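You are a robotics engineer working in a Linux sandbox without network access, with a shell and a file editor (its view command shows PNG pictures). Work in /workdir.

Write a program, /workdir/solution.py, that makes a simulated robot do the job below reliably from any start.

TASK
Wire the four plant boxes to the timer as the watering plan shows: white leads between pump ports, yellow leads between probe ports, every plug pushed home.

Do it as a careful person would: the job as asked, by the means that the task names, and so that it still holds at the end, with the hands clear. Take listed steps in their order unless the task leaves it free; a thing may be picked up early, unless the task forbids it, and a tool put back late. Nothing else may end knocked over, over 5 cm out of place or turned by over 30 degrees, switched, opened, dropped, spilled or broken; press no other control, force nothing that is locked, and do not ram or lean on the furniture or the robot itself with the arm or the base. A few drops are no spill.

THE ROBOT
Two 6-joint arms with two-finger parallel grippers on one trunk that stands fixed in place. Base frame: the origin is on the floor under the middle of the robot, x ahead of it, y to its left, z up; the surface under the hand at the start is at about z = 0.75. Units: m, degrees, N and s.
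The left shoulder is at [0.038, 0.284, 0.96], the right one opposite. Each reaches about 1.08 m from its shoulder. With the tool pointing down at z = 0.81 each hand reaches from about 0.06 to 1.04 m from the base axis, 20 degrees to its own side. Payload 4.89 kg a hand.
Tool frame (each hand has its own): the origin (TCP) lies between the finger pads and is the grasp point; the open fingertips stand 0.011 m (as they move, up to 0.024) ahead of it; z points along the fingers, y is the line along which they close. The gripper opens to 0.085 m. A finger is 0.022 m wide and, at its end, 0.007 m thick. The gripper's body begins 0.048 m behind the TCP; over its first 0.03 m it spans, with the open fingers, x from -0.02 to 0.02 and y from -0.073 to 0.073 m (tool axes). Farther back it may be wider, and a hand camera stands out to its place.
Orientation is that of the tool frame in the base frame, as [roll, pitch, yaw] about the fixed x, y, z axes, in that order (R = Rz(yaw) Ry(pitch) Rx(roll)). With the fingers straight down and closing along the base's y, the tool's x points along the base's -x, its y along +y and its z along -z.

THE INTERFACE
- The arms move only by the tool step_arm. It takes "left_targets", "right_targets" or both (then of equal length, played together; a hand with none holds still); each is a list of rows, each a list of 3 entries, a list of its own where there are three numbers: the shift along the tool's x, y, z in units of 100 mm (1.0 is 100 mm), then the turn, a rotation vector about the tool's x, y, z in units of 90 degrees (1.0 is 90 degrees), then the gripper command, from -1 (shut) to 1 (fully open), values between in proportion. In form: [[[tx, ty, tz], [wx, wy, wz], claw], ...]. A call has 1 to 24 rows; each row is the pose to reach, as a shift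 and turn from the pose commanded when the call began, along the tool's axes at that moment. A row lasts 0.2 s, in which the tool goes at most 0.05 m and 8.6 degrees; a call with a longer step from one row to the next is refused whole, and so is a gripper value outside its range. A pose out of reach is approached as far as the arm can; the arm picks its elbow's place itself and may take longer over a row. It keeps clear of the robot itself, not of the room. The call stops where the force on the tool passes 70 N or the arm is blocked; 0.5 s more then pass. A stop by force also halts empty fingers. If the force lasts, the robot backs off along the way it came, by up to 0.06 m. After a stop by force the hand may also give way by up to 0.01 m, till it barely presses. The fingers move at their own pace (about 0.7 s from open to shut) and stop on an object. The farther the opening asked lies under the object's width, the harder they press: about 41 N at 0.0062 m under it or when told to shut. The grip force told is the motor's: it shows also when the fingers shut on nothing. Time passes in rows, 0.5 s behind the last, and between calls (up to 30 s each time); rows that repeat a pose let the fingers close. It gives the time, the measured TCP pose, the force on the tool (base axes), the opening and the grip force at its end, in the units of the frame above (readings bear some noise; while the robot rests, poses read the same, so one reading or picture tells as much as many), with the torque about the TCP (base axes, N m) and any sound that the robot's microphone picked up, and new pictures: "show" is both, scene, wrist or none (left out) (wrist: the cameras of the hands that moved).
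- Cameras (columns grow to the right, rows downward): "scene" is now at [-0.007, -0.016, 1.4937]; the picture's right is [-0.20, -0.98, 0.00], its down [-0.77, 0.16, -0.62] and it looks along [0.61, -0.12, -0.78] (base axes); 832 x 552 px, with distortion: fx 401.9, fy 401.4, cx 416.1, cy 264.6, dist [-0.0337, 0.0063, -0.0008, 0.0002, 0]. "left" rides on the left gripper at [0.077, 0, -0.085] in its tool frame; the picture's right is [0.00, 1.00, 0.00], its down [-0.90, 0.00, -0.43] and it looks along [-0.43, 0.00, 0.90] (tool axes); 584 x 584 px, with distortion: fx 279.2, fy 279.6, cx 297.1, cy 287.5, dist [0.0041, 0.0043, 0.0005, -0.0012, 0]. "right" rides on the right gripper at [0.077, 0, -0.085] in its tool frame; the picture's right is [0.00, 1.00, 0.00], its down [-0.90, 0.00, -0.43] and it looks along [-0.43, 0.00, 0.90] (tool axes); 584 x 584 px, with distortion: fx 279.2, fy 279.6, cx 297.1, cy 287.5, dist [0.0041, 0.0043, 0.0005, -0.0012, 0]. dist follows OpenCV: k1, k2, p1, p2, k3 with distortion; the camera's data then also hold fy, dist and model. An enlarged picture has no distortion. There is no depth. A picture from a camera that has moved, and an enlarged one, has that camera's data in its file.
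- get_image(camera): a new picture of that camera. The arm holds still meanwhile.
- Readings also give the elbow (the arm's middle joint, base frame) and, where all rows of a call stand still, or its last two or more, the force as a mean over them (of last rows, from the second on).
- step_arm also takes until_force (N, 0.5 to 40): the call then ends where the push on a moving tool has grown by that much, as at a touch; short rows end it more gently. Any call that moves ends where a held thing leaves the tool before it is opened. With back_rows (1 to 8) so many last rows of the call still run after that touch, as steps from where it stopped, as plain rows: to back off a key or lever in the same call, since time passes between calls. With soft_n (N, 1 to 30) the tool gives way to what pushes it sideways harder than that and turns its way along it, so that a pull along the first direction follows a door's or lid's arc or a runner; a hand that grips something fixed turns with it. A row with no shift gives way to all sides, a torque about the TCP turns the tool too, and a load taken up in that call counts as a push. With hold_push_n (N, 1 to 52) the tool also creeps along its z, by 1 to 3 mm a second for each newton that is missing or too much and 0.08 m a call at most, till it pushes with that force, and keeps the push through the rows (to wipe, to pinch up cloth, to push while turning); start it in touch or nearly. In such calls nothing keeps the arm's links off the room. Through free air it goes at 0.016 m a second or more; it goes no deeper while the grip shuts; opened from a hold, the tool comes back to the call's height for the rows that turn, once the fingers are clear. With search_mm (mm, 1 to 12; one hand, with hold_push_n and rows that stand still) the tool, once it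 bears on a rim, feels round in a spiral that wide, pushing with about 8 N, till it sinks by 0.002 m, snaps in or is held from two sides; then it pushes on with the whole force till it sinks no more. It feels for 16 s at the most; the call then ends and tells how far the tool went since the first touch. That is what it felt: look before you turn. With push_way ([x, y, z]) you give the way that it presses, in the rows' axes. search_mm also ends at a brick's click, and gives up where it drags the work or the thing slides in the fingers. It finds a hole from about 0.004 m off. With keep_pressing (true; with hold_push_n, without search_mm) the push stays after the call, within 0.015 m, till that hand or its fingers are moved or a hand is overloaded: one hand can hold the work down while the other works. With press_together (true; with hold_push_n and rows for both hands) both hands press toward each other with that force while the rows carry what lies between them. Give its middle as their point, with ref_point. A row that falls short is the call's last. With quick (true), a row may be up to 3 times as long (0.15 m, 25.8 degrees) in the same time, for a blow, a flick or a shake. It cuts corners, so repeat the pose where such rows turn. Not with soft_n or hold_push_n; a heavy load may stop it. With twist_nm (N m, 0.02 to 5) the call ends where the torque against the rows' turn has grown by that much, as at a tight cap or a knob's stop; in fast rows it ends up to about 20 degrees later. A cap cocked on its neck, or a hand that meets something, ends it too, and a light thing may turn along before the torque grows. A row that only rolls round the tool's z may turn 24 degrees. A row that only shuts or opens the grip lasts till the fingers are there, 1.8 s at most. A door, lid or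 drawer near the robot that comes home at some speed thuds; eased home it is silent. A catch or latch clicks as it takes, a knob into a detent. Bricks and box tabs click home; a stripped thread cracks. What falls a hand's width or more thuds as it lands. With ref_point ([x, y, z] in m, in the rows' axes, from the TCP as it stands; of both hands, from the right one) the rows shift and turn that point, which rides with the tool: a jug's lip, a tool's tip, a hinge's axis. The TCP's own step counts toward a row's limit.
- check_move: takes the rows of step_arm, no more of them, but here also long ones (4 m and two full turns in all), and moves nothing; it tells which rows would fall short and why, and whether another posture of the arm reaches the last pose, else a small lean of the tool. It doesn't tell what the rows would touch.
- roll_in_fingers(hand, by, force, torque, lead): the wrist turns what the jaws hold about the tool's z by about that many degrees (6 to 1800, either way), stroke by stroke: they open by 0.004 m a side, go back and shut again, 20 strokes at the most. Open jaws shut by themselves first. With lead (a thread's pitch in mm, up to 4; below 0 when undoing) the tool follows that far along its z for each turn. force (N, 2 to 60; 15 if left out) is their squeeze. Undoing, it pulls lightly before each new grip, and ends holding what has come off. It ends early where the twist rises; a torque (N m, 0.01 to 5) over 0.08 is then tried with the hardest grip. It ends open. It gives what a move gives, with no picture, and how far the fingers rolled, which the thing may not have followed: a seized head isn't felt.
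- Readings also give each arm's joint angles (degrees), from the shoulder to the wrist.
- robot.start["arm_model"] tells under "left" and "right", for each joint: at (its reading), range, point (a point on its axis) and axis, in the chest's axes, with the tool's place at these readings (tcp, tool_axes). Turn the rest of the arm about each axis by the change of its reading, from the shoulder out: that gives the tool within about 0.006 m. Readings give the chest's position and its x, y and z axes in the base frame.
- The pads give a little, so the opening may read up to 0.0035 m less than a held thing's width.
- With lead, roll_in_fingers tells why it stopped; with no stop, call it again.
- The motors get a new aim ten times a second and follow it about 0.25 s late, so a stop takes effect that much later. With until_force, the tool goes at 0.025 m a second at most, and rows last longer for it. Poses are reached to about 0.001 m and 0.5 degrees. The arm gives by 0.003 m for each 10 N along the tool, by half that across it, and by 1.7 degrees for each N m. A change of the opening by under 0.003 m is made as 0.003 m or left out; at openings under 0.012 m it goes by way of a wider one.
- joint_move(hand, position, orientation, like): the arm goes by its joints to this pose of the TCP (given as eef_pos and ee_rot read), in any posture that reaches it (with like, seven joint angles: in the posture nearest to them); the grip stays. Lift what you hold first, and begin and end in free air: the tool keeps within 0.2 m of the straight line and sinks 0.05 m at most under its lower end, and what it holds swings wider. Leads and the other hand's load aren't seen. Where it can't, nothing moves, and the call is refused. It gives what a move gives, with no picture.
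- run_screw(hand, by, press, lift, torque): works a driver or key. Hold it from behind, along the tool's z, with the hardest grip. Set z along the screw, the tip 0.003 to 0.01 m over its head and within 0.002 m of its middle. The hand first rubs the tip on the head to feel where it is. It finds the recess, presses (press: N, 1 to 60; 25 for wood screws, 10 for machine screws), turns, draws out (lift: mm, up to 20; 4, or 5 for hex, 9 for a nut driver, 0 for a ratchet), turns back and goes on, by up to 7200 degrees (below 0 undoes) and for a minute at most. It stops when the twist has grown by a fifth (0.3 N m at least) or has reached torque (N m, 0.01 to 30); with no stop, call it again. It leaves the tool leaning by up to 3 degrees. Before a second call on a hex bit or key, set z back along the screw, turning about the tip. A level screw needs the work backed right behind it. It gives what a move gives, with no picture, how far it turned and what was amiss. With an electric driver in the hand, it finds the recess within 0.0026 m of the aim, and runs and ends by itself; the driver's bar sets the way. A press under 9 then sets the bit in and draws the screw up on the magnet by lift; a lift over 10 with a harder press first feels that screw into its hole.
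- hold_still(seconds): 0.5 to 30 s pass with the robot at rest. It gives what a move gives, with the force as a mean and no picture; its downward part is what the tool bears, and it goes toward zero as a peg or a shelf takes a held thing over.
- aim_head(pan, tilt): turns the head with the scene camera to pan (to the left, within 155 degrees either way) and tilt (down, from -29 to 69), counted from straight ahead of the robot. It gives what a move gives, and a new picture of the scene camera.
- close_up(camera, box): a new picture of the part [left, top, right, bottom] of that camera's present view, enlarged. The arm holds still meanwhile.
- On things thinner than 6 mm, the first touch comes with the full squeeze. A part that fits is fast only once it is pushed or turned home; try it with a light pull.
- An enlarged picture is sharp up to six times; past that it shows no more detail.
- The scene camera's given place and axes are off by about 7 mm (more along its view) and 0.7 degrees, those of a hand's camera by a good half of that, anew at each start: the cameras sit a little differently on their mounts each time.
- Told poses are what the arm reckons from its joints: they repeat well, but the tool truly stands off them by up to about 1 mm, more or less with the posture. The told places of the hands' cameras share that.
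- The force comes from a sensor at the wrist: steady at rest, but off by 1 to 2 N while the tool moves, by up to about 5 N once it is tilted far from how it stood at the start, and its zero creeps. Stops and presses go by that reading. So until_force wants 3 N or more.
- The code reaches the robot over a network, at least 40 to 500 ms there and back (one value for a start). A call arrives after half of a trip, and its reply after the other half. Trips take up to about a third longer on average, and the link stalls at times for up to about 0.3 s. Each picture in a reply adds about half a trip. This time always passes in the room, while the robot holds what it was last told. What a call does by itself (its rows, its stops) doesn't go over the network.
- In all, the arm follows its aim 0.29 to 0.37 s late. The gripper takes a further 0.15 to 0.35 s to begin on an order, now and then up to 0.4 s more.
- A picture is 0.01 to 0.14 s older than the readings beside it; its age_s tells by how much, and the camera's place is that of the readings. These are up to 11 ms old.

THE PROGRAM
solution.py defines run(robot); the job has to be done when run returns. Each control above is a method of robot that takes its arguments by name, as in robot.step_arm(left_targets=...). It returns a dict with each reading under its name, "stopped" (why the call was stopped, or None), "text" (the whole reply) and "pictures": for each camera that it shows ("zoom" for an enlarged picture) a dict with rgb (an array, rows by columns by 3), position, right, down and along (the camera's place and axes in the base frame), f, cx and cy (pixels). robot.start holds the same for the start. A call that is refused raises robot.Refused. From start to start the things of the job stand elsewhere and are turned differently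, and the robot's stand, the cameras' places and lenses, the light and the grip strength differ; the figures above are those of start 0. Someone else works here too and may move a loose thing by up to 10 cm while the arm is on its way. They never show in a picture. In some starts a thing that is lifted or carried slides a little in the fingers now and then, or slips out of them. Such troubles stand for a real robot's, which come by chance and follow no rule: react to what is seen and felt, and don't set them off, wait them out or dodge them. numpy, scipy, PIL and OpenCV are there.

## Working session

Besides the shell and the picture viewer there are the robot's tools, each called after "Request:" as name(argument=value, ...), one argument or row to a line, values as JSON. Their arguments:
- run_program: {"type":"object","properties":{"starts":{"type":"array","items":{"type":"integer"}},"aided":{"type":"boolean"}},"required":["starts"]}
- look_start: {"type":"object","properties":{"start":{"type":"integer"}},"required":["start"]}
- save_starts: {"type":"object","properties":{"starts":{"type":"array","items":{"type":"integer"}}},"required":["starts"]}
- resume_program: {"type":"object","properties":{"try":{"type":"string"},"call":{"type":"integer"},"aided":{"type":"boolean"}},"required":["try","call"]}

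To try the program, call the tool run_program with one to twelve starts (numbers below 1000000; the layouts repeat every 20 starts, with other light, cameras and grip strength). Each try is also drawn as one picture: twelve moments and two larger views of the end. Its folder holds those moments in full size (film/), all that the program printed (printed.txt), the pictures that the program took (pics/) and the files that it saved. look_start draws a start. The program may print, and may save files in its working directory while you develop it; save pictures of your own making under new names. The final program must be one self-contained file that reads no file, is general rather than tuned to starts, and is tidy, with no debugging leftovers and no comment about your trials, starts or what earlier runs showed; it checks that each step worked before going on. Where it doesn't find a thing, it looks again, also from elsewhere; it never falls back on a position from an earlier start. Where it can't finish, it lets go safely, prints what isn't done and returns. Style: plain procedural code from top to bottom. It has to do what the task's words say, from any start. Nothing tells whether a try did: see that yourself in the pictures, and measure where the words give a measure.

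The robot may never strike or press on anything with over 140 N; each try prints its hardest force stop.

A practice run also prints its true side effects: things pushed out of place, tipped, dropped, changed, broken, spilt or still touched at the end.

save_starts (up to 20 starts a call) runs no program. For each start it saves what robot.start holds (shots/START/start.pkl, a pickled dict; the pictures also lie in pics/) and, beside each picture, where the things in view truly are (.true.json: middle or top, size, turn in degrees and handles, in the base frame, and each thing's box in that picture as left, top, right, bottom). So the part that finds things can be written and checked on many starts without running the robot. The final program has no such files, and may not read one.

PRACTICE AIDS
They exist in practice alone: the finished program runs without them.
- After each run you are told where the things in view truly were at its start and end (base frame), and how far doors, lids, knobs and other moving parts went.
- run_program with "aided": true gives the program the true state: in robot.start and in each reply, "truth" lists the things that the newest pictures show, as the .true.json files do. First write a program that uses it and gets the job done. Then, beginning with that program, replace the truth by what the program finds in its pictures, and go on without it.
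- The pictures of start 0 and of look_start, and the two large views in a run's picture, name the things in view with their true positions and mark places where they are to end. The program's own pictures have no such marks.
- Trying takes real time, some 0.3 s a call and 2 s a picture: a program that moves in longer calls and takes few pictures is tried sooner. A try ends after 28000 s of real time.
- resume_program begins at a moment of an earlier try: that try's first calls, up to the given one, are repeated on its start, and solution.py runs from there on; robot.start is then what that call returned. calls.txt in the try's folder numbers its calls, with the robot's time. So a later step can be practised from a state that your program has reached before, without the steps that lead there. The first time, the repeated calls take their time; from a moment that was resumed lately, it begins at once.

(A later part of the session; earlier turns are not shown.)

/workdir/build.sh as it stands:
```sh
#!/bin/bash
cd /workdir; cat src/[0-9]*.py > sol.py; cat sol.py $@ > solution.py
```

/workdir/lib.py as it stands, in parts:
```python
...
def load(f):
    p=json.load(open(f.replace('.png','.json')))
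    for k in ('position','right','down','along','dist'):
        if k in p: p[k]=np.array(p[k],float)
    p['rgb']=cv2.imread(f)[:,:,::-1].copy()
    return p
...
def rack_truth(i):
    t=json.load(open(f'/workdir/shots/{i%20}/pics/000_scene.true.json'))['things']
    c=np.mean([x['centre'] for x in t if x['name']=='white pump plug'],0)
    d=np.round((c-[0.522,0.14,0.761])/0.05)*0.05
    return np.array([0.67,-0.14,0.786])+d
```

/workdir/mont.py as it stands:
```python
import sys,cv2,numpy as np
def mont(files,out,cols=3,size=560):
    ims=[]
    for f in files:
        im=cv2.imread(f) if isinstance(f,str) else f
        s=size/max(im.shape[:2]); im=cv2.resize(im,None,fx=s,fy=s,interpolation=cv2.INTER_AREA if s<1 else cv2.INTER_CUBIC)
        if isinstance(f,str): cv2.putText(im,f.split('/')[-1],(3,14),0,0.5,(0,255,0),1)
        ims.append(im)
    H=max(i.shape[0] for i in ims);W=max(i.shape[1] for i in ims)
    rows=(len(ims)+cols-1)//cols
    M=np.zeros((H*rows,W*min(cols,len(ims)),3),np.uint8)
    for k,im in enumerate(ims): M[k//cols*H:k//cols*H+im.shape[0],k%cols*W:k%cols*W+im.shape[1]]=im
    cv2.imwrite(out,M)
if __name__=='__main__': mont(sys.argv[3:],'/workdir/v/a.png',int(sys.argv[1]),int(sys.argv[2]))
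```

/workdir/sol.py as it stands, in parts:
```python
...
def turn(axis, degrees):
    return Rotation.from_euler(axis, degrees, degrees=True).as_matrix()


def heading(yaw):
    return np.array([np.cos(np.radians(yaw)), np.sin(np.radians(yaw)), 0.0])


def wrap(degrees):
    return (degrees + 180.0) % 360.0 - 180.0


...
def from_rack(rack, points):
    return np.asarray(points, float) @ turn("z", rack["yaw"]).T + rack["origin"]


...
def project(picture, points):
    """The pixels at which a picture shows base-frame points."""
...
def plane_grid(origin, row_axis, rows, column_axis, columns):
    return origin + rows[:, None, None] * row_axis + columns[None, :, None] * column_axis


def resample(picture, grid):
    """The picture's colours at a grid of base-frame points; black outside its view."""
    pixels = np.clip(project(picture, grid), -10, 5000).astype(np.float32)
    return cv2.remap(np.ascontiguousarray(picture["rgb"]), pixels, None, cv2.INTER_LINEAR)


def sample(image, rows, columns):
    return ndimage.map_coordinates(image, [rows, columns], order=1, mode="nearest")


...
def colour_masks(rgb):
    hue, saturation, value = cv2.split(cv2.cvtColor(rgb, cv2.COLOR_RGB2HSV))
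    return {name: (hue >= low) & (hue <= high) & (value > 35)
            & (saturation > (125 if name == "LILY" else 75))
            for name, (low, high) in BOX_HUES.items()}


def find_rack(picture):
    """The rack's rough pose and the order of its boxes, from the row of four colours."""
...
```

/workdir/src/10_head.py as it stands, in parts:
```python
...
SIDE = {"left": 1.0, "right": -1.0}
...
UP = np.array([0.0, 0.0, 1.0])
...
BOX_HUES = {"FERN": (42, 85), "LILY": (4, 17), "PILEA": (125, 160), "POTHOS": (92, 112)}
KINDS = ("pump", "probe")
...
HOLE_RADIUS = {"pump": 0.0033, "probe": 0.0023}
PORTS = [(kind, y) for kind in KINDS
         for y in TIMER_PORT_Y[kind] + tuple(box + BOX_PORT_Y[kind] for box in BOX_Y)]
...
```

View /workdir/v/a.png

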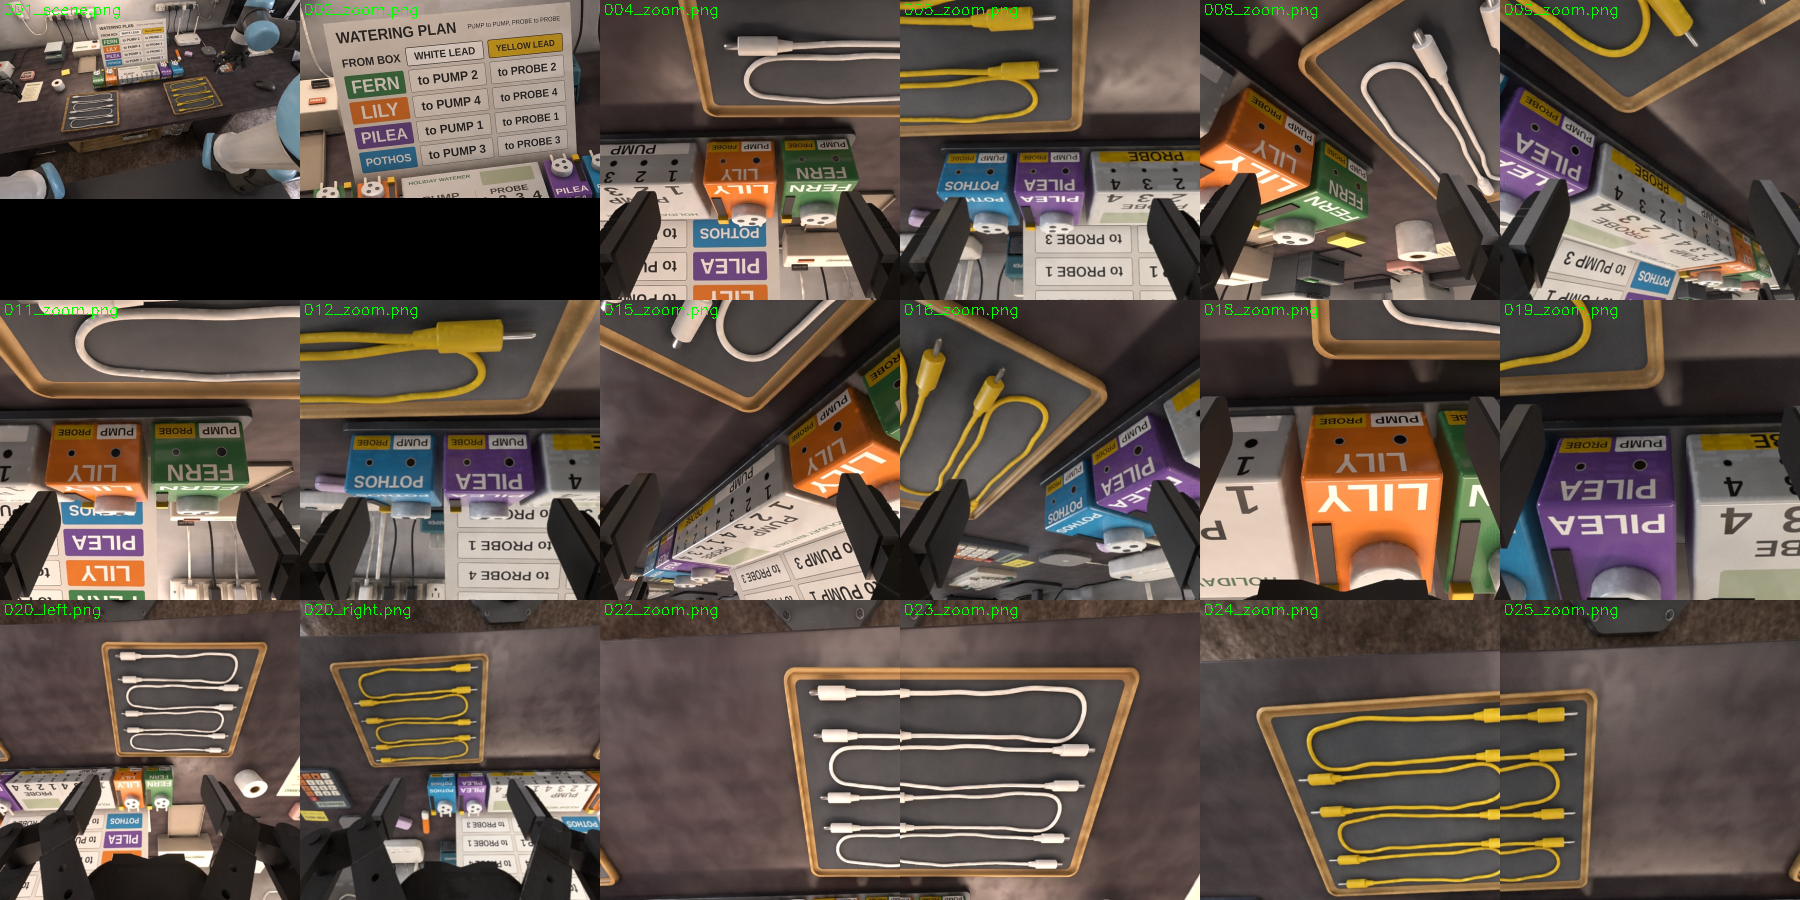

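```bash
cd /workdir; cat >> src/30_rack.py <<'E'

def digit_glyphs(picture, rack):
    """For each box, small images of the digits that end the two cells of its row in the plan."""
    cell = 0.0007
    axes = turn("z", rack["yaw"]) @ turn("y", PLAN_LEAN)
    grid = plane_grid(from_rack(rack, PLAN_FOOT), axes[:, 2], np.arange(0.26, -0.03, -cell),
                      axes[:, 1], np.arange(0.25, -0.25, -cell))
    sheet = resample(picture, grid)
    labels = {}
    for name, mask in colour_masks(sheet).items():
        outlines = cv2.findContours(mask.astype(np.uint8), cv2.RETR_EXTERNAL, cv2.CHAIN_APPROX_SIMPLE)[0]
        outline = max(outlines, key=cv2.contourArea, default=None)
        if outline is None or cv2.contourArea(outline) * cell ** 2 < 0.002:
            return None
        labels[name] = cv2.moments(cv2.convexHull(outline))
    slope = np.median([m["mu11"] / (m["mu20"] - m["mu02"]) for m in labels.values()])
    grey = cv2.cvtColor(sheet, cv2.COLOR_RGB2GRAY).astype(np.float32)
    ink = 1 - grey / (cv2.morphologyEx(grey, cv2.MORPH_CLOSE, np.ones((15, 15))) + 1e-3)
    _, _, stats, centres = cv2.connectedComponentsWithStats((ink > 0.45).astype(np.uint8))
    is_letter = (abs(stats[:, 3] * cell - 0.015) < 0.005) & (stats[:, 4] > 0.25 * stats[:, 2] * stats[:, 3]) \
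        & (stats[:, 2] * cell > 0.004)
    glyphs = {}
    for name, m in labels.items():
        dx, dy = ((centres - [m["m10"] / m["m00"], m["m01"] / m["m00"]]) * cell).T
        for kind, (near, far) in PLAN_CELLS.items():
            letters = np.flatnonzero(is_letter & (dx > near) & (dx < far) & (abs(dy - slope * dx) < 0.017))
            if len(letters) < 2:
                return None
            left, top, width, height = stats[letters[dx[letters].argmax()], :4]
            glyphs[name, kind] = cv2.resize(ink[top:top + height, left:left + width], (7, 10),
                                            interpolation=cv2.INTER_AREA)
    return glyphs


def read_plan(picture, rack):
    """The timer port's number for each (box, kind of lead), or None if the plan isn't legible."""
    glyphs = digit_glyphs(picture, rack)
    if glyphs is None:
        return None
    shapes = np.array([[[".+#".index(mark) for mark in part] for part in line.split()]
                       for line in DIGITS]).transpose(1, 0, 2)
    plan = {}
    for kind in KINDS:
        likeness = np.array([[np.corrcoef(glyphs[name, kind].ravel(), shape.ravel())[0, 1]
                              for shape in shapes] for name in BOX_HUES])
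        rows, digits = linear_sum_assignment(-np.nan_to_num(likeness))
        if not likeness[rows, digits].min() > 0.6:
            return None
        plan.update({(name, kind): int(digit) + 1 for name, digit in zip(BOX_HUES, digits)})
    return plan


def dark_discs(picture, rack, ys, zs):
    """Hole-like spots on the rack's face within the given ranges: (kind, y, z) for each."""
    cell = 0.0004
    grid = plane_grid(rack["origin"], UP, np.arange(*zs, cell), heading(rack["yaw"] + 90), np.arange(*ys, cell))
    face = resample(picture, grid).max(axis=2).astype(np.float32)
    discs = []
    for kind, radius in HOLE_RADIUS.items():
        half = int((radius + 0.002) / cell)
        distance = np.hypot(*np.mgrid[-half:half + 1, -half:half + 1])
        pattern = np.clip((distance - radius / cell) / 2 + 0.5, 0, 1).astype(np.float32)
        match = cv2.matchTemplate(face, pattern, cv2.TM_CCOEFF_NORMED)
        match[cv2.matchTemplate(face, pattern, cv2.TM_CCOEFF) < pattern.size] = 0
        peaks = (match > 0.72) & (match == cv2.dilate(match, np.ones((9, 9))))
        for row, column in np.argwhere(peaks[1:-1, 1:-1]) + 1:
            fine = [0.5 * (a - c) / (a - 2 * b + c - 1e-9)
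                    for a, b, c in (match[row - 1:row + 2, column], match[row, column - 1:column + 2])]
            discs.append((kind, ys[0] + (column + half + fine[1]) * cell, zs[0] + (row + half + fine[0]) * cell))
    return discs


def match_ports(picture, rack, middle, doubt):
    """Ports seen within doubt of where the rack's pose puts them: their y and their pixels."""
    discs = dark_discs(picture, rack, (middle - 0.16, middle + 0.16), (-doubt - 0.007, doubt + 0.007))
    spots = np.array([complex(y, z) for _, y, z in discs])
    model = np.array([y for _, y in PORTS])
    alike = np.array([[disc[0] == kind for disc in discs] for kind, _ in PORTS], bool)
    pairs = np.argwhere(alike & (abs(spots - model[:, None]) < doubt))
    best_score, best = 0.0, None
    for port_a, spot_a in pairs:
        for port_b, spot_b in pairs[model[pairs[:, 0]] > model[port_a]]:
            scale = (spots[spot_b] - spots[spot_a]) / (model[port_b] - model[port_a])
            if abs(scale - 1) < 5 * doubt:
                expected = spots[spot_a] + scale * (model - model[port_a])
                miss = np.where(alike, abs(spots - expected[:, None]), 1.0)
                score = np.exp(-(miss.min(axis=1) / 0.002) ** 2).sum()
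                if score > best_score:
                    best_score, best = score, miss
    if best_score < 2.3:
        return None
    seen = best.min(axis=1) < 0.0025
    found = spots[best.argmin(axis=1)[seen]]
    return model[seen], project(picture, from_rack(rack, np.c_[0 * found.real, found.real, found.imag]))


def remount(picture, mount):
    """The picture with its camera shifted and turned by mount, along the camera's own axes."""
    axes = np.c_[picture["right"], picture["down"], picture["along"]]
    right, down, along = (axes @ Rotation.from_rotvec(mount[3:]).as_matrix()).T
    return dict(picture, position=picture["position"] + axes @ mount[:3], right=right, down=down, along=along)


def fit_rack(sightings, rough):
    """The rack's pose and the camera's mount error that best explain the sighted ports."""
    spread = np.array([0.03, 0.03, 0.004, 3.0] + [0.004] * 3 + [0.007] * 3)

    def unpack(values):
        values = values * spread
        return dict(rough, origin=rough["origin"] + values[:3], yaw=rough["yaw"] + values[3]), values[4:]

    def misses(values):
        rack, mount = unpack(values)
        parts = []
        for picture, ys, pixels in sightings:
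            points = from_rack(rack, np.outer(ys, [0, 1, 0]))
            metres = np.linalg.norm(points - picture["position"], axis=1) / picture["f"]
            parts.append(((project(remount(picture, mount), points) - pixels) * metres[:, None]).ravel())
        return np.concatenate(parts)

    fit = least_squares(lambda values: np.r_[misses(values) / 0.0005, values], np.zeros(10), loss="soft_l1")
    return *unpack(fit.x), np.sqrt(np.mean(misses(fit.x) ** 2))

E
cat >> src/10_head.py <<'E'
# The plan: where its board stands behind the rack, and its cells' spans right of a box's label.
PLAN_FOOT = (0.138, 0.0, 0.0)
PLAN_LEAN = 30.0
PLAN_CELLS = {"pump": (0.055, 0.195), "probe": (0.215, 0.345)}
DIGITS = ()

E
./build.sh; cat > t1.py <<'E'
from lib import *
import sol,glob,time
G={}
for i in [0,2,5,8,12,14]:
    D=f'runs/006_start{i}/pics/'
    rough=sol.find_rack(load(glob.glob(D+'00[12]_scene.png')[0]))
    Z=sorted(glob.glob(D+'*zoom.png'))
    g=sol.digit_glyphs(load(Z[0]),rough)
    for (n,k),v in g.items(): G.setdefault({'FERN':2,'LILY':4,'PILEA':1,'POTHOS':3}[n],[]).append(v)
    if sol.DIGITS: print(sol.read_plan(load(Z[0]),rough))
    for j,h in enumerate(sol.HANDS):
        rack,mount,S=rough,np.zeros(6),[];t=time.time();n=[]
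        for v in range(5):
            p=load(Z[1+2*v+j])
            m=sol.match_ports(sol.remount(p,mount),rack,0.16*sol.SIDE[h],0.02 if S else 0.05)
            n.append(m and len(m[0]))
            if m: S.append((p,*m)); rack,mount,e=sol.fit_rack(S,rough)
        print(i,h,n,(rack['origin']-rack_truth(i))*1000,round(rack['yaw'],2),(mount*1000).round(1),round(e*1000,2),round(time.time()-t,2))
for d in range(1,5): print(np.mean(G[d],0).max(), min(np.corrcoef(np.mean(G[d],0).ravel(),g.ravel())[0,1] for g in G[d]))
for r in range(10): print('    "'+' '.join(''.join('.+#'[int(np.clip((v-0.1)/0.22,0,2))] for v in np.mean(G[d],0)[r]) for d in range(1,5))+'",')
E
python3 t1.py
```

```text
0 left [5, 4, 5, 6, 3] [-1.0631 -1.176   0.1166] -0.09 [ 1.6  2.8 -2.1  2.8 -1.3 -5.1] 0.14 0.28
0 right [7, 7, 5, 5, 3] [-0.2247 -1.0945  0.0229] 0.04 [ 0.7  1.5 -3.1  3.  -1.8  0.6] 0.11 0.27
2 left [7, 4, 5, 6, 3] [-1.1507 -0.1139 -0.8037] -0.24 [-0.7  0.2  1.7 -3.9  0.7  0.2] 0.07 0.27
2 right [7, 6, 5, 5, 3] [-0.0098 -0.0954 -0.3778] -0.2 [ 5.2 -1.7 -5.3  0.6  0.5  0. ] 0.12 0.3
5 left [7, 4, 5, 6, 3] [ 0.1849 -0.1195  0.5708] 0.14 [ 3.1  1.  -0.7  0.8  5.9 -0.1] 0.12 0.28
5 right [7, 6, 5, 5, 3] [-0.5036  0.007   0.3251] 0.04 [ 1.5 -5.2  6.5  4.4  5.1 -4.1] 0.09 0.3
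8 left [5, 4, 4, 6, 3] [-0.4623  0.2174 -0.7836] 0.05 [ 2.1 -0.4 -1.8  3.5 -4.6 -0.4] 0.08 0.25
8 right [7, 6, 5, 4, 3] [0.5077 0.7833 1.105 ] -0.08 [-3.  -2.4  0.1  6.5 -0.9 -5.1] 0.11 0.3
12 left [7, 5, 4, 6, 3] [-0.0485 -0.4887  0.1933] 0.1 [ 0.4 -0.2 -4.4  5.4  7.8  6.9] 0.08 0.29
12 right [6, 7, 4, 4, 3] [ 0.366  -1.1291  0.6095] -0.16 [-1.   3.   0.2  5.5  7.   1.7] 0.12 0.32
14 left [7, 4, 4, 6, 3] [-0.4196 -0.2963 -0.5323] -0.01 [ 0.6 -0.2 -2.5  3.5  4.4  0.6] 0.09 0.25
14 right [7, 5, 5, 5, 3] [-0.842  -0.0754 -0.884 ] 0.1 [-1.7 -1.9 -9.2  4.7 -4.4  4.2] 0.09 0.26
0.81365246 0.9720356218611083
0.809779 0.9272648480389794
0.81201077 0.9162201104710236
0.8063948 0.9436816702692983
    ".+##+.. .+###+. .+###+. ...+##.",
    "####+.. +##+##+ +#++##+ ...###.",
    "+.+#+.. +#...## ++...## ..+###.",
    "..+#+.. .....## ....+#+ ..#.##.",
    "..+#+.. ....##. ..+##+. .#+.##.",
    "..+#+.. ..+##+. ...+##. +#..##.",
    "..+#+.. .+##... .....## ##++##+",
    "..+#+.. +##.... ##...## #######",
    "++###+. ###++++ ###+##+ ....##.",
    "####### ####### .+###+. ....##.",
```

```bash
cd /workdir; python3 - <<'E'
s=open('src/10_head.py').read()
s=s.replace('DIGITS = ()','''DIGITS = (
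    ".+##+.. .+###+. .+###+. ...+##.",
    "####+.. +##+##+ +#++##+ ...###.",
    "+.+#+.. +#...## ++...## ..+###.",
    "..+#+.. .....## ....+#+ ..#.##.",
    "..+#+.. ....##. ..+##+. .#+.##.",
    "..+#+.. ..+##+. ...+##. +#..##.",
    "..+#+.. .+##... .....## ##++##+",
    "..+#+.. +##.... ##...## #######",
    "++###+. ###++++ ###+##+ ....##.",
    "####### ####### .+###+. ....##.",
)''')
open('src/10_head.py','w').write(s)
E
./build.sh; python3 t1.py | grep FERN | sort | uniq -c; cat > t2.py <<'E'
from lib import *
import sol,glob,time
rows=[]
for i in range(20):
    rack={'origin':rack_truth(i),'yaw':0.0}
    p=pickle.load(open(f'shots/{i}/start.pkl','rb'))['pictures']['right']
    g=sol.plane_grid(rack['origin']-0.025*sol.UP,np.array([1.,0,0]),np.arange(-0.02,-0.29,-0.001),np.array([0,1.,0]),np.arange(0.45,-0.45,-0.001))
    im=sol.resample(p,g)
    hsv=cv2.cvtColor(im.astype(np.float32)/255,cv2.COLOR_RGB2HSV)
    m=(hsv[...,1]>0.35)&(hsv[...,2]>0.35)
    y=m&(hsv[...,0]>39);r=m&(hsv[...,0]<=39)
    print(i,np.histogram(hsv[...,0][m],np.arange(22,58,2))[0]//100,np.median(hsv[y],0).round(2),np.median(hsv[r],0).round(2),np.percentile(hsv[r][:,1],95).round(2))
for i in [0,2,5,8,12,14]:
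    D=f'runs/006_start{i}/pics/'
    Z=sorted(glob.glob(D+'*zoom.png'))
    rack={'origin':rack_truth(i),'yaw':0.0}
    g=sol.plane_grid(rack['origin']-0.025*sol.UP,np.array([1.,0,0]),np.arange(0.0,-0.29,-0.001),np.array([0,1.,0]),np.arange(0.45,-0.45,-0.001))
    rows.append(np.max([sol.resample(load(z),g) for z in Z[-4:]],0))
cv2.imwrite('v/a.png',np.vstack([np.hstack(rows[k:k+2]) for k in (0,2,4)])[:,:,::-1])
E
python3 t2.py
```

```text
      6 {('FERN', 'pump'): 2, ('LILY', 'pump'): 4, ('PILEA', 'pump'): 1, ('POTHOS', 'pump'): 3, ('FERN', 'probe'): 2, ('LILY', 'probe'): 4, ('PILEA', 'probe'): 1, ('POTHOS', 'probe'): 3}
0 [ 1  2  9 40 92 32  4  5 20 44 62 16  2  0  0  0  0] [42.35  0.66  0.73] [31.06  0.49  0.64] 0.61
1 [ 0  1  2 11 33 98 43 10  7  5 20 43 46 30 10  4  0] [46.41  0.57  0.66] [33.18  0.43  0.66] 0.53
2 [ 0  0  0  2 19 65 18  3  2  3 16 38 26 15  8  5  2] [46.11  0.71  0.89] [33.03  0.48  0.68] 0.58
3 [ 0  0  0  4 20 94 79  6  2  7 48 82  4  0  0  0  0] [44.31  0.66  0.67] [33.75  0.49  0.6 ] 0.61
4 [ 0  0  0  2  7 50 75 18  1  4 22 64 51 16  2  0  0] [45.69  0.62  0.68] [34.41  0.45  0.65] 0.56
5 [ 0  0  0  0  2 39 81 22  0  0  4 32 60 17  0  0  0] [46.74  0.68  0.58] [34.78  0.46  0.47] 0.57
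6 [ 0  0  0  0  4 32 73 30  1  0  1 14 66 28  0  0  0] [47.39  0.66  0.61] [35.    0.44  0.51] 0.56
7 [ 0  3 11 36 89 57  9 10 22 38 54 39 14  3  0  0  0] [43.11  0.62  0.71] [31.55  0.5   0.67] 0.61
8 [ 0  0  1 17 48 23  1  0  1 12 61 24  0  0  0  0  0] [43.41  0.73  0.61] [31.34  0.49  0.48] 0.57
9 [ 1  2  8 32 85 61 16  7 12 33 68 41 15  4  1  0  0] [43.31  0.61  0.69] [31.69  0.45  0.66] 0.56
10 [ 1  2  8 46 79 45  8  4 14 50 59  8  2  0  0  0  0] [42.16  0.71  0.8 ] [31.18  0.52  0.65] 0.67
11 [ 0  1  2  7 17 58 60 22 12 10 22 40 41 34 21 10  3] [46.79  0.54  0.68] [34.04  0.46  0.69] 0.55
12 [ 0  0  3  9 22 65 68 17  7 10 30 51 41 23  9  5  3] [45.8   0.58  0.75] [33.89  0.45  0.76] 0.52
13 [ 0  0  3 14 60 54 10  6 13 24 52 23 12  6  3  2  0] [43.31  0.67  0.8 ] [32.    0.53  0.67] 0.67
14 [ 5 12 41 59  3  2  6 12 23 48 33  6  2  0  0  0  0] [41.75  0.72  0.84] [28.57  0.5   0.62] 0.63
15 [ 0  1  6 39 90 58 10  4 13 51 51 18  2  0  0  0  0] [42.2   0.67  0.62] [31.46  0.51  0.55] 0.64
16 [ 0  0  0  0  0  3 28 35  3  0  0  3 37 58  9  1  0] [48.35  0.69  0.78] [36.21  0.46  0.6 ] 0.55
17 [ 0  0  1  8 42 92 24  3  0  6 50 59 13  0  0  0  0] [44.19  0.66  0.69] [32.73  0.48  0.61] 0.64
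18 [ 0  0  0  0  6 50 74 12  0  0  7 55 43  8  0  0  0] [45.91  0.67  0.67] [34.4   0.48  0.54] 0.59
19 [  0   1   6  41 109  21   1   4  24  69  39   0   0   0   0   0   0] [41.51  0.72  0.71] [30.99  0.54  0.6 ] 0.67
```

View /workdir/v/a.png

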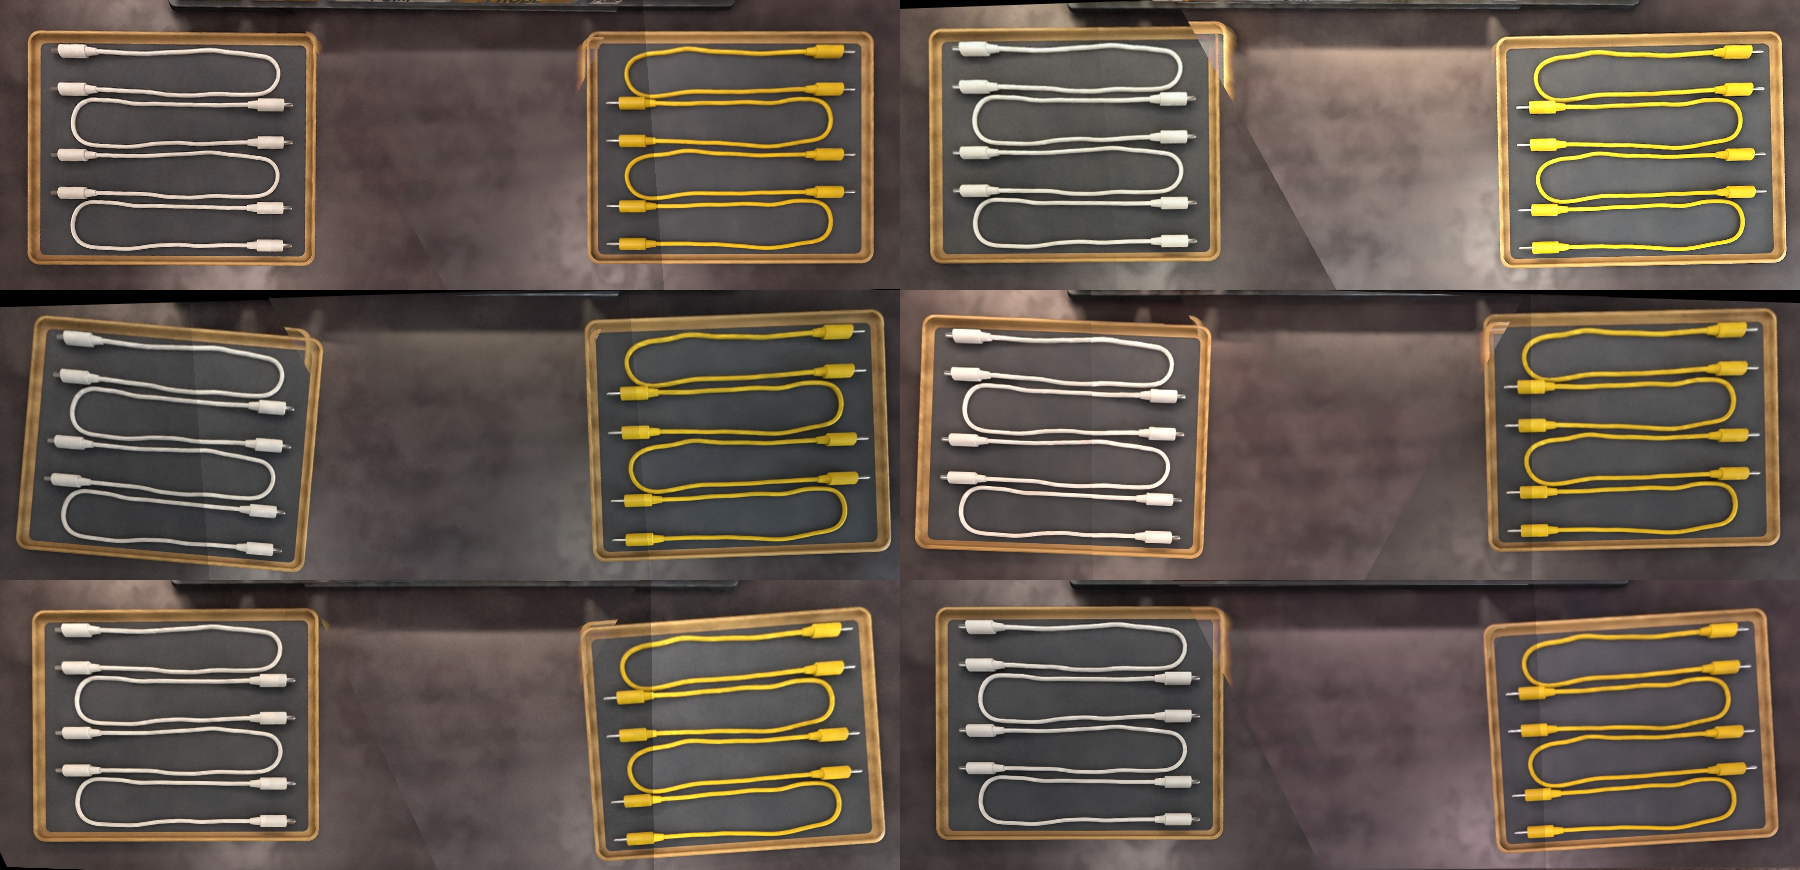

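```bash
cd /workdir; cat >> src/10_head.py <<'E'
# The leads. Lengths along a plug count from the middle of its body toward its pin.
PLUG_RADIUS = 0.006
PLUG_FRONT = 0.013
PLUG_TAIL = -0.023
PIN_LENGTH = {"pump": 0.010, "probe": 0.014}
CORD_LENGTH = 0.40

E
cat > src/40_leads.py <<'E'

# ---------------------------------------------------------------- seeing the leads
# A plug is (x, y, z, yaw, tilt): the middle of its body and the way its pin points.

def lead_likeness(rgb, cell):
    """How much each cell of a top view looks like white lead, yellow lead or a tray's rim."""
    hue, saturation, _ = cv2.split(cv2.cvtColor(cv2.GaussianBlur(rgb.astype(np.float32), (0, 0), 0.8),
                                                cv2.COLOR_RGB2HSV))
    red, green, blue = cv2.split(rgb.astype(np.float32))
    window = np.ones((int(0.03 / cell) | 1,) * 2, np.uint8)
    pale = np.minimum(np.minimum(red, green), blue)
    ground = cv2.morphologyEx(np.where(rgb.any(axis=2), pale, 255), cv2.MORPH_OPEN, window)
    white = np.maximum(pale - ground, 0) * np.clip((0.4 - saturation) / 0.12, 0, 1)
    lemon = (green - (red + blue) / 2) * (hue < 70)
    yellow_hue = np.clip(np.median(hue[lemon >= np.percentile(lemon, 99)]), 41, 52)
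    is_yellow = np.clip((hue - yellow_hue + 9) / 4, 0, 1) * (hue < 70)
    yellow = np.maximum(green - blue, 0) * is_yellow * np.clip((saturation - 0.15) / 0.15, 0, 1)
    maps = {"rim": ((hue > 20) & (hue < yellow_hue - 8) & (saturation > 0.38) & (red > 70)).astype(np.float32)}
    for kind, strength in (("pump", white), ("probe", yellow)):
        strong = strength[strength >= 0.6 * np.percentile(strength, 99.7)]
        maps[kind] = np.minimum(strength / max(np.median(strong), 55.0), 1.1).astype(np.float32)
    return maps


def top_view(pictures, centre, yaw, length, width, cell):
    """Pictures taken from one place, redrawn as one that looks straight down on a level patch."""
    position, down, right = pictures[0]["position"], -heading(yaw), -heading(yaw + 90)
    rows, columns = np.arange(-length / 2, length / 2, cell), np.arange(-width / 2, width / 2, cell)
    grid = plane_grid(centre, down, rows, right, columns)
    view = {"position": position, "right": right, "down": down, "along": -UP, "grid": grid, "cell": cell,
            "f": (position[2] - centre[2]) / cell,
            "cx": (position - grid[0, 0]) @ right / cell, "cy": (position - grid[0, 0]) @ down / cell}
    inset = np.zeros(grid.shape[:2], np.float32)
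    for picture in pictures:
        rgb = resample(picture, grid)
        depth = cv2.distanceTransform(rgb.any(axis=2).astype(np.uint8), cv2.DIST_L2, 3)
        for name, likeness in lead_likeness(rgb, cell).items():
            view[name] = np.where(depth > inset, likeness, view.get(name, np.float32(0)))
        inset = np.maximum(inset, depth)
    view["seen"] = inset > 0
    return view


def likeness_at(view, name, points):
    pixels = project(view, points)
    return ndimage.map_coordinates(view[name], [pixels[..., 1], pixels[..., 0]], order=1)


def plug_axis(plugs):
    yaw, tilt = np.radians(plugs[..., 3]), np.radians(plugs[..., 4])
    return np.stack([np.cos(yaw) * np.cos(tilt), np.sin(yaw) * np.cos(tilt), np.sin(tilt)], axis=-1)


def on_plugs(view, kind, plugs, marks):
    """Likeness at marks on each plug, given along it, across it and round its rim as the view sees it."""
    axis, sight = plug_axis(plugs), plugs[:, :3] - view["position"]
    across = np.cross(axis, sight)
    across /= np.linalg.norm(across, axis=1, keepdims=True)
    bulge = np.cross(axis, across) * np.where((axis * sight).sum(axis=1) < 0, -1.0, 1.0)[:, None]
    return likeness_at(view, kind, plugs[:, None, :3] + marks @ np.stack([axis, across, bulge], axis=1))


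def plug_outline():
    """Marks on a plug's outline (sides, neck, front, shoulders) and the way outward at each."""
    marks = []
    for side in (-1, 1):
        marks += [(along, 6 * side, 0, 0, side, 0) for along in (-10, -6, -2, 2, 6, 10)]
        marks += [(along, (5.7 + 0.12 * along) * side, 0, 0, side, 0) for along in (-18, -20, -22)]
        for end, offsets in ((1, (3.4, 3.9, 4.4, 4.9)), (-1, (4.8, 5.1, 5.4))):
            for offset in offsets:
                rise = np.sqrt(36 - offset ** 2) * end
                marks.append((13 * end, offset * side, rise, end, offset * side / 12, rise / 12))
    marks = np.array(marks, float)
    return marks[:, :3] / 1000, marks[:, 3:]


def outline_match(view, kind, plugs, margin):
    """Mean contrast across the outline of each plug."""
    marks, outward = plug_outline()
    inside = on_plugs(view, kind, plugs, marks - margin * outward)
    outside = on_plugs(view, kind, plugs, marks + margin * outward)
    return np.clip(inside - outside, -0.2, 1.0).mean(axis=1)


def fill_match(view, kind, plugs):
    """How well the least lead-like parts of each plug's body, neck and cord end are covered."""
    marks = [(along, across, 0) for along in (-10, -3, 3, 10) for across in (-3.7, 0, 3.7)]
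    marks += [(along, across, 0) for along in (-15, -19) for across in (-1.8, 1.8)]
    marks += [(along, 0, 0) for along in (-22, -25, -28, -31)]
    return np.sort(on_plugs(view, kind, plugs, np.array(marks) / 1000), axis=1)[:, :4].mean(axis=1)


def fit_plug(views, kind, plug, steps, margins):
    """The plug moved by multiples of the steps till its outline fits the views best, and that fit."""
    moves = (np.indices((3,) * len(steps)).reshape(len(steps), -1).T - 1) @ np.array(steps)
    for margin in margins:
        for scale in (margin / 0.001, margin / 0.003):
            for _ in range(8):
                tries = plug + scale * moves
                match = np.mean([outline_match(view, kind, tries, margin) for view in views], axis=0)
                if match.max() <= match[len(moves) // 2]:
                    break
                plug = tries[match.argmax()]
    return plug, match.max()


def plug_gap(a, b):
    """The least distance between the centre lines of two plugs' bodies, seen from above."""
    along = np.linspace(-0.016, 0.012, 8)[:, None]
    offsets = (a[:3] + along * plug_axis(a))[:, None] - (b[:3] + along * plug_axis(b))
    return np.linalg.norm(offsets[..., :2], axis=2).min()


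def find_plugs(view, kind):
    """The plugs that lie in a top view as (plug, quality), best first."""
    thickness = cv2.distanceTransform((view[kind] > 0.4).astype(np.uint8), cv2.DIST_L2, 5) * view["cell"]
    stride = int(round(0.002 / view["cell"]))
    centres = view["grid"][::stride, ::stride][thickness[::stride, ::stride] > 0.004]
    yaws = np.arange(-180.0, 180.0, 6.0)
    plugs = np.c_[np.repeat(centres, len(yaws), axis=0), np.tile(yaws, len(centres)),
                  np.zeros(len(centres) * len(yaws))]
    for mark in ((-0.02, 0, 0), (0.009, 0.003, 0), (0.009, -0.003, 0), (-0.027, 0, 0)):
        plugs = plugs[on_plugs(view, kind, plugs, np.array([mark]))[:, 0] > 0.3]
    quality = outline_match(view, kind, plugs, 0.002) * np.minimum(fill_match(view, kind, plugs) / 0.6, 1)
    found = []
    while len(found) < 16 and quality.max(initial=0) > 0.25:
        rough = plugs[quality.argmax()]
        quality[(np.linalg.norm(plugs[:, :2] - rough[:2], axis=1) < 0.012)
                & (abs(wrap(plugs[:, 3] - rough[3])) < 45)] = 0
        plug, match = fit_plug([view], kind, rough, np.diag([0.0005, 0.0005, 0, 2, 0])[[0, 1, 3]], [0.0015])
        found.append((plug, match * min(fill_match(view, kind, plug[None])[0] / 0.6, 1)))
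    kept = []
    for plug, match in sorted(found, key=lambda item: -item[1]):
        if match > 0.25 and all(plug_gap(plug, other) > 0.008 for other, _ in kept):
            kept.append((plug, match))
    return kept


def follow_cord(view, kind, plug, others, length):
    """Trace a plug's cord. Gives its likeliest course, and for each other plug the cost of ending there."""
    step, bends = 0.005, np.radians([-30, -20, -12, -5, 0, 5, 12, 20, 30])
    paths = (plug[:3] + PLUG_TAIL * plug_axis(plug))[None, None]
    angles, costs = np.radians([plug[3] + 180.0]), np.zeros(1)
    endings = np.full(len(others), np.inf)
    for count in range(1, int(length / step) + 1):
        parents = np.repeat(np.arange(len(angles)), len(bends))
        bend = np.tile(bends, len(angles))
        angles = angles[parents] + bend
        ahead = np.c_[np.cos(angles), np.sin(angles), 0 * angles]
        points = paths[parents, -1] + step * ahead
        points[:, 2] = np.maximum(points[:, 2] - 0.0015, view["grid"][0, 0, 2] - 0.004)
        beside = np.cross(ahead, UP)[:, None] * np.array([-0.0032, -0.001, 0.001, 0.0032])[:, None]
        cover = np.minimum(likeness_at(view, kind, points[:, None] + beside), 0.8)
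        costs = (costs[parents] + 4 * (0.8 - cover[:, 1:3].mean(axis=1)) ** 2
                 + 0.25 * cover[:, ::3].mean(axis=1) + 1.5 * bend ** 2)
        for k, other in enumerate(others):
            miss = np.linalg.norm((points - other[:3] - PLUG_TAIL * plug_axis(other))[:, :2], axis=1)
            arrives = (miss < 0.005) & (ahead @ plug_axis(other) > 0.85)
            misfit = ((count * step - CORD_LENGTH) / 0.02) ** 2
            endings[k] = min(endings[k], costs[arrives].min(initial=np.inf) + misfit)
        order = np.argsort(costs)
        places = np.c_[points[order, :2] / 0.002, angles[order] / 0.25].round() @ [1e7, 1e3, 1]
        keep = order[np.sort(np.unique(places, return_index=True)[1])[:150]]
        paths = np.concatenate([paths[parents[keep]], points[keep, None]], axis=1)
        angles, costs = angles[keep], costs[keep]
    return paths[0], endings

E
python3 - <<'E'
s=open('/workdir/src/20_geom.py').read()
s=s[:s.index("\ndef sample(")]
open('/workdir/src/20_geom.py','w').write(s)
E
./build.sh; cat >> lib.py <<'E'
def drawview(sol,view,kind,found,paths=(),scale=1):
    im=(np.clip(np.dstack([view['pump']*.8,view['pump']*.8+view['probe']*.8,view['pump']*.8+view['probe']*.8+view['rim']*.4]),0,1)*255).astype(np.uint8)
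    im=cv2.resize(im,None,fx=scale,fy=scale)
    P=lambda X:((sol.project(view,X)+.5)*scale-.5).round().astype(np.int32)
    for pa in paths: cv2.polylines(im,[P(pa)],False,(255,100,0),1)
    for pl,q in found:
        ax=sol.plug_axis(pl);n=np.cross(ax,[0,0,1]);c=pl[:3]
        cv2.polylines(im,[P(np.array([c+a*ax+b*n for a,b in [(-.013,.006),(.013,.006),(.023,0),(.013,-.006),(-.013,-.006)]]))],True,(0,0,255),1)
        cv2.putText(im,'%d'%(q*100),tuple(int(v) for v in P(c+0.03*ax)+[-8,4]),0,0.4,(0,255,0),1)
    return im
E
cat > t3.py <<'E'
from lib import *
import sol,glob,time,re
from mont import mont
ims=[]
for i in [0,2,5,8,12,14]:
    D=f'runs/006_start{i}/pics/'
    rough=sol.find_rack(load(glob.glob(D+'00[12]_scene.png')[0]))
    Z=sorted(glob.glob(D+'*zoom.png'))
    T=[t for t in json.load(open(f'shots/{i}/pics/000_scene.true.json'))['things'] if 'plug' in t['name']]
    for j,h in enumerate(sol.HANDS):
        rack,mount,S=rough,np.zeros(6),[]
        for v in range(5):
            p=load(Z[1+2*v+j])
            m=sol.match_ports(sol.remount(p,mount),rack,0.16*sol.SIDE[h],0.02 if S else 0.05)
            if m: S.append((p,*m)); rack,mount,e=sol.fit_rack(S,rough)
        pics=[sol.remount(load(z),mount) for z in Z[11+2*j:13+2*j]]
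        t=time.time();kind=sol.KINDS[j]
        view=sol.top_view(pics,sol.from_rack(rack,(-0.16,0.2*sol.SIDE[h],-0.025)),rack['yaw'],0.31,0.64,0.001);t1=time.time()
        F=sol.find_plugs(view,kind);t2=time.time()
        R=[sol.follow_cord(view,kind,p,[o for o,_ in F],0.45) for p,_ in F[:8]]
        print(i,h,np.round([q for _,q in F],2),np.round([t1-t,t2-t1,time.time()-t2],2))
        print('   ',[(int(e.argmin()),*np.sort(e)[:2].round(1).tolist()) for _,e in R])
        if j==0: print('   ',np.array([min((p[:2]-t['centre'][:2] for p,_ in F),key=np.linalg.norm)*1000 for t in T[:8]]).round(1).T.tolist())
        ims.append(drawview(sol,view,kind,F,[p[:81] for p,_ in R[:3]]))
mont(ims,'v/a.png',3,640)
E
python3 t3.py
```

```text
0 left [0.9  0.87 0.85 0.82 0.82 0.8  0.79 0.76] [0.09 0.07 1.79]
    [(2, 3.4, inf), (4, 3.5, 143.4), (0, 3.4, 147.3), (7, 3.4, inf), (1, 3.6, 144.3), (6, 3.4, 147.8), (5, 3.3, 144.8), (3, 3.4, 143.9)]
    [[0.2, -0.0, 0.3, 1.3, 1.0, 1.2, 1.5, 2.3], [0.4, 0.1, 0.1, 0.8, 0.0, -0.8, 1.7, 1.1]]
0 right [0.99 0.98 0.95 0.93 0.91 0.89 0.86 0.76] [0.08 0.08 1.79]
    [(2, 3.2, inf), (7, 4.3, 147.6), (0, 3.4, 147.0), (4, 3.2, 146.5), (3, 3.4, 147.4), (6, 5.0, 146.6), (5, 5.3, inf), (1, 4.3, 144.8)]
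2 left [0.98 0.95 0.92 0.89 0.89 0.86 0.86 0.86] [0.08 0.06 1.73]
    [(1, 3.0, inf), (0, 3.2, 147.7), (4, 3.8, 144.2), (6, 4.4, inf), (2, 3.9, 144.3), (7, 2.7, 144.6), (3, 4.5, 143.9), (5, 2.7, 148.0)]
    [[-0.2, -0.1, 0.2, 0.2, -0.4, 0.1, -0.0, 0.2], [-0.1, -0.0, 0.7, 1.0, -0.5, -1.5, 0.7, 0.1]]
2 right [1.   0.98 0.97 0.93 0.91 0.9  0.84 0.83] [0.08 0.05 1.78]
    [(1, 3.2, inf), (0, 3.3, 147.3), (6, 4.3, 147.5), (4, 3.2, 146.2), (3, 3.2, 147.6), (7, 5.2, 146.9), (2, 4.3, 144.8), (5, 5.2, inf)]
5 left [0.95 0.95 0.94 0.94 0.93 0.93 0.92 0.91] [0.08 0.08 1.56]
    [(1, 3.0, inf), (0, 2.7, 147.5), (5, 3.7, 144.6), (7, 4.4, inf), (6, 3.0, 144.7), (2, 3.6, 144.1), (4, 2.8, 144.2), (3, 4.3, 145.2)]
    [[0.7, 0.7, -0.0, 0.2, 0.5, 0.5, 0.3, 0.5], [-0.7, -0.7, 1.4, 1.3, -0.5, -0.7, 1.7, 1.5]]
5 right [0.99 0.98 0.96 0.91 0.9  0.9  0.89 0.77] [0.08 0.06 1.53]
    [(7, 4.9, 148.0), (2, 3.5, inf), (1, 3.4, 147.4), (5, 6.2, 146.7), (6, 3.7, 146.3), (3, 6.2, inf), (4, 3.8, 145.4), (0, 5.0, 144.5)]
8 left [0.95 0.95 0.93 0.93 0.93 0.92 0.92 0.91] [0.07 0.06 1.49]
    [(4, 2.9, 144.2), (2, 3.3, 144.2), (1, 2.8, inf), (7, 3.0, 147.9), (0, 2.7, 144.7), (6, 3.7, inf), (5, 3.8, 144.3), (3, 3.1, 144.7)]
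    [[-0.4, 0.1, -0.3, -0.0, -0.1, 0.1, -0.3, 0.2], [-1.7, -0.2, 0.6, 0.8, -0.4, -1.1, 0.6, 1.2]]
8 right [0.98 0.95 0.9  0.89 0.88 0.88 0.88 0.75] [0.06 0.08 1.62]
    [(4, 4.2, inf), (7, 5.8, 147.8), (6, 7.1, inf), (5, 4.2, 146.3), (0, 3.9, 147.2), (3, 4.6, 145.5), (2, 7.1, 147.0), (1, 5.8, 147.7)]
12 left [0.97 0.94 0.92 0.92 0.92 0.91 0.88 0.87] [0.08 0.07 1.63]
    [(1, 3.1, inf), (0, 3.0, 147.6), (7, 3.9, inf), (4, 3.5, 144.6), (3, 3.5, 143.3), (6, 2.9, 147.7), (5, 3.1, 144.2), (2, 3.9, 144.3)]
    [[0.4, 0.4, 0.1, 0.6, 0.1, 0.4, 0.3, 0.6], [0.1, -0.6, 1.4, 1.0, -0.5, -0.7, 1.1, 1.7]]
12 right [0.99 0.98 0.94 0.93 0.91 0.85 0.83 0.79] [0.08 0.09 1.55]
    [(2, 3.5, inf), (7, 4.8, 145.4), (0, 3.3, 147.5), (4, 5.7, inf), (3, 5.7, 143.8), (6, 3.8, 147.4), (5, 3.5, 146.1), (1, 5.1, 144.9)]
14 left [0.92 0.9  0.9  0.88 0.88 0.85 0.85 0.84] [0.08 0.09 1.79]
    [(7, 3.7, inf), (5, 2.9, 144.2), (3, 3.1, inf), (2, 3.0, 144.0), (6, 3.4, 144.8), (1, 2.8, 147.9), (4, 3.6, 147.4), (0, 4.0, 148.3)]
    [[-0.1, -0.1, -0.1, -0.1, -0.1, 0.4, -0.3, 1.2], [-0.5, -1.0, 0.8, -0.0, -1.0, -0.8, 0.2, 1.5]]
14 right [1.   0.97 0.94 0.91 0.91 0.88 0.88 0.77] [0.08 0.08 1.12]
    [(2, 3.3, inf), (7, 4.1, 147.4), (0, 3.3, 147.3), (5, 5.3, inf), (6, 3.7, 147.3), (3, 5.0, 146.5), (4, 3.4, 146.0), (1, 4.2, 144.6)]
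```

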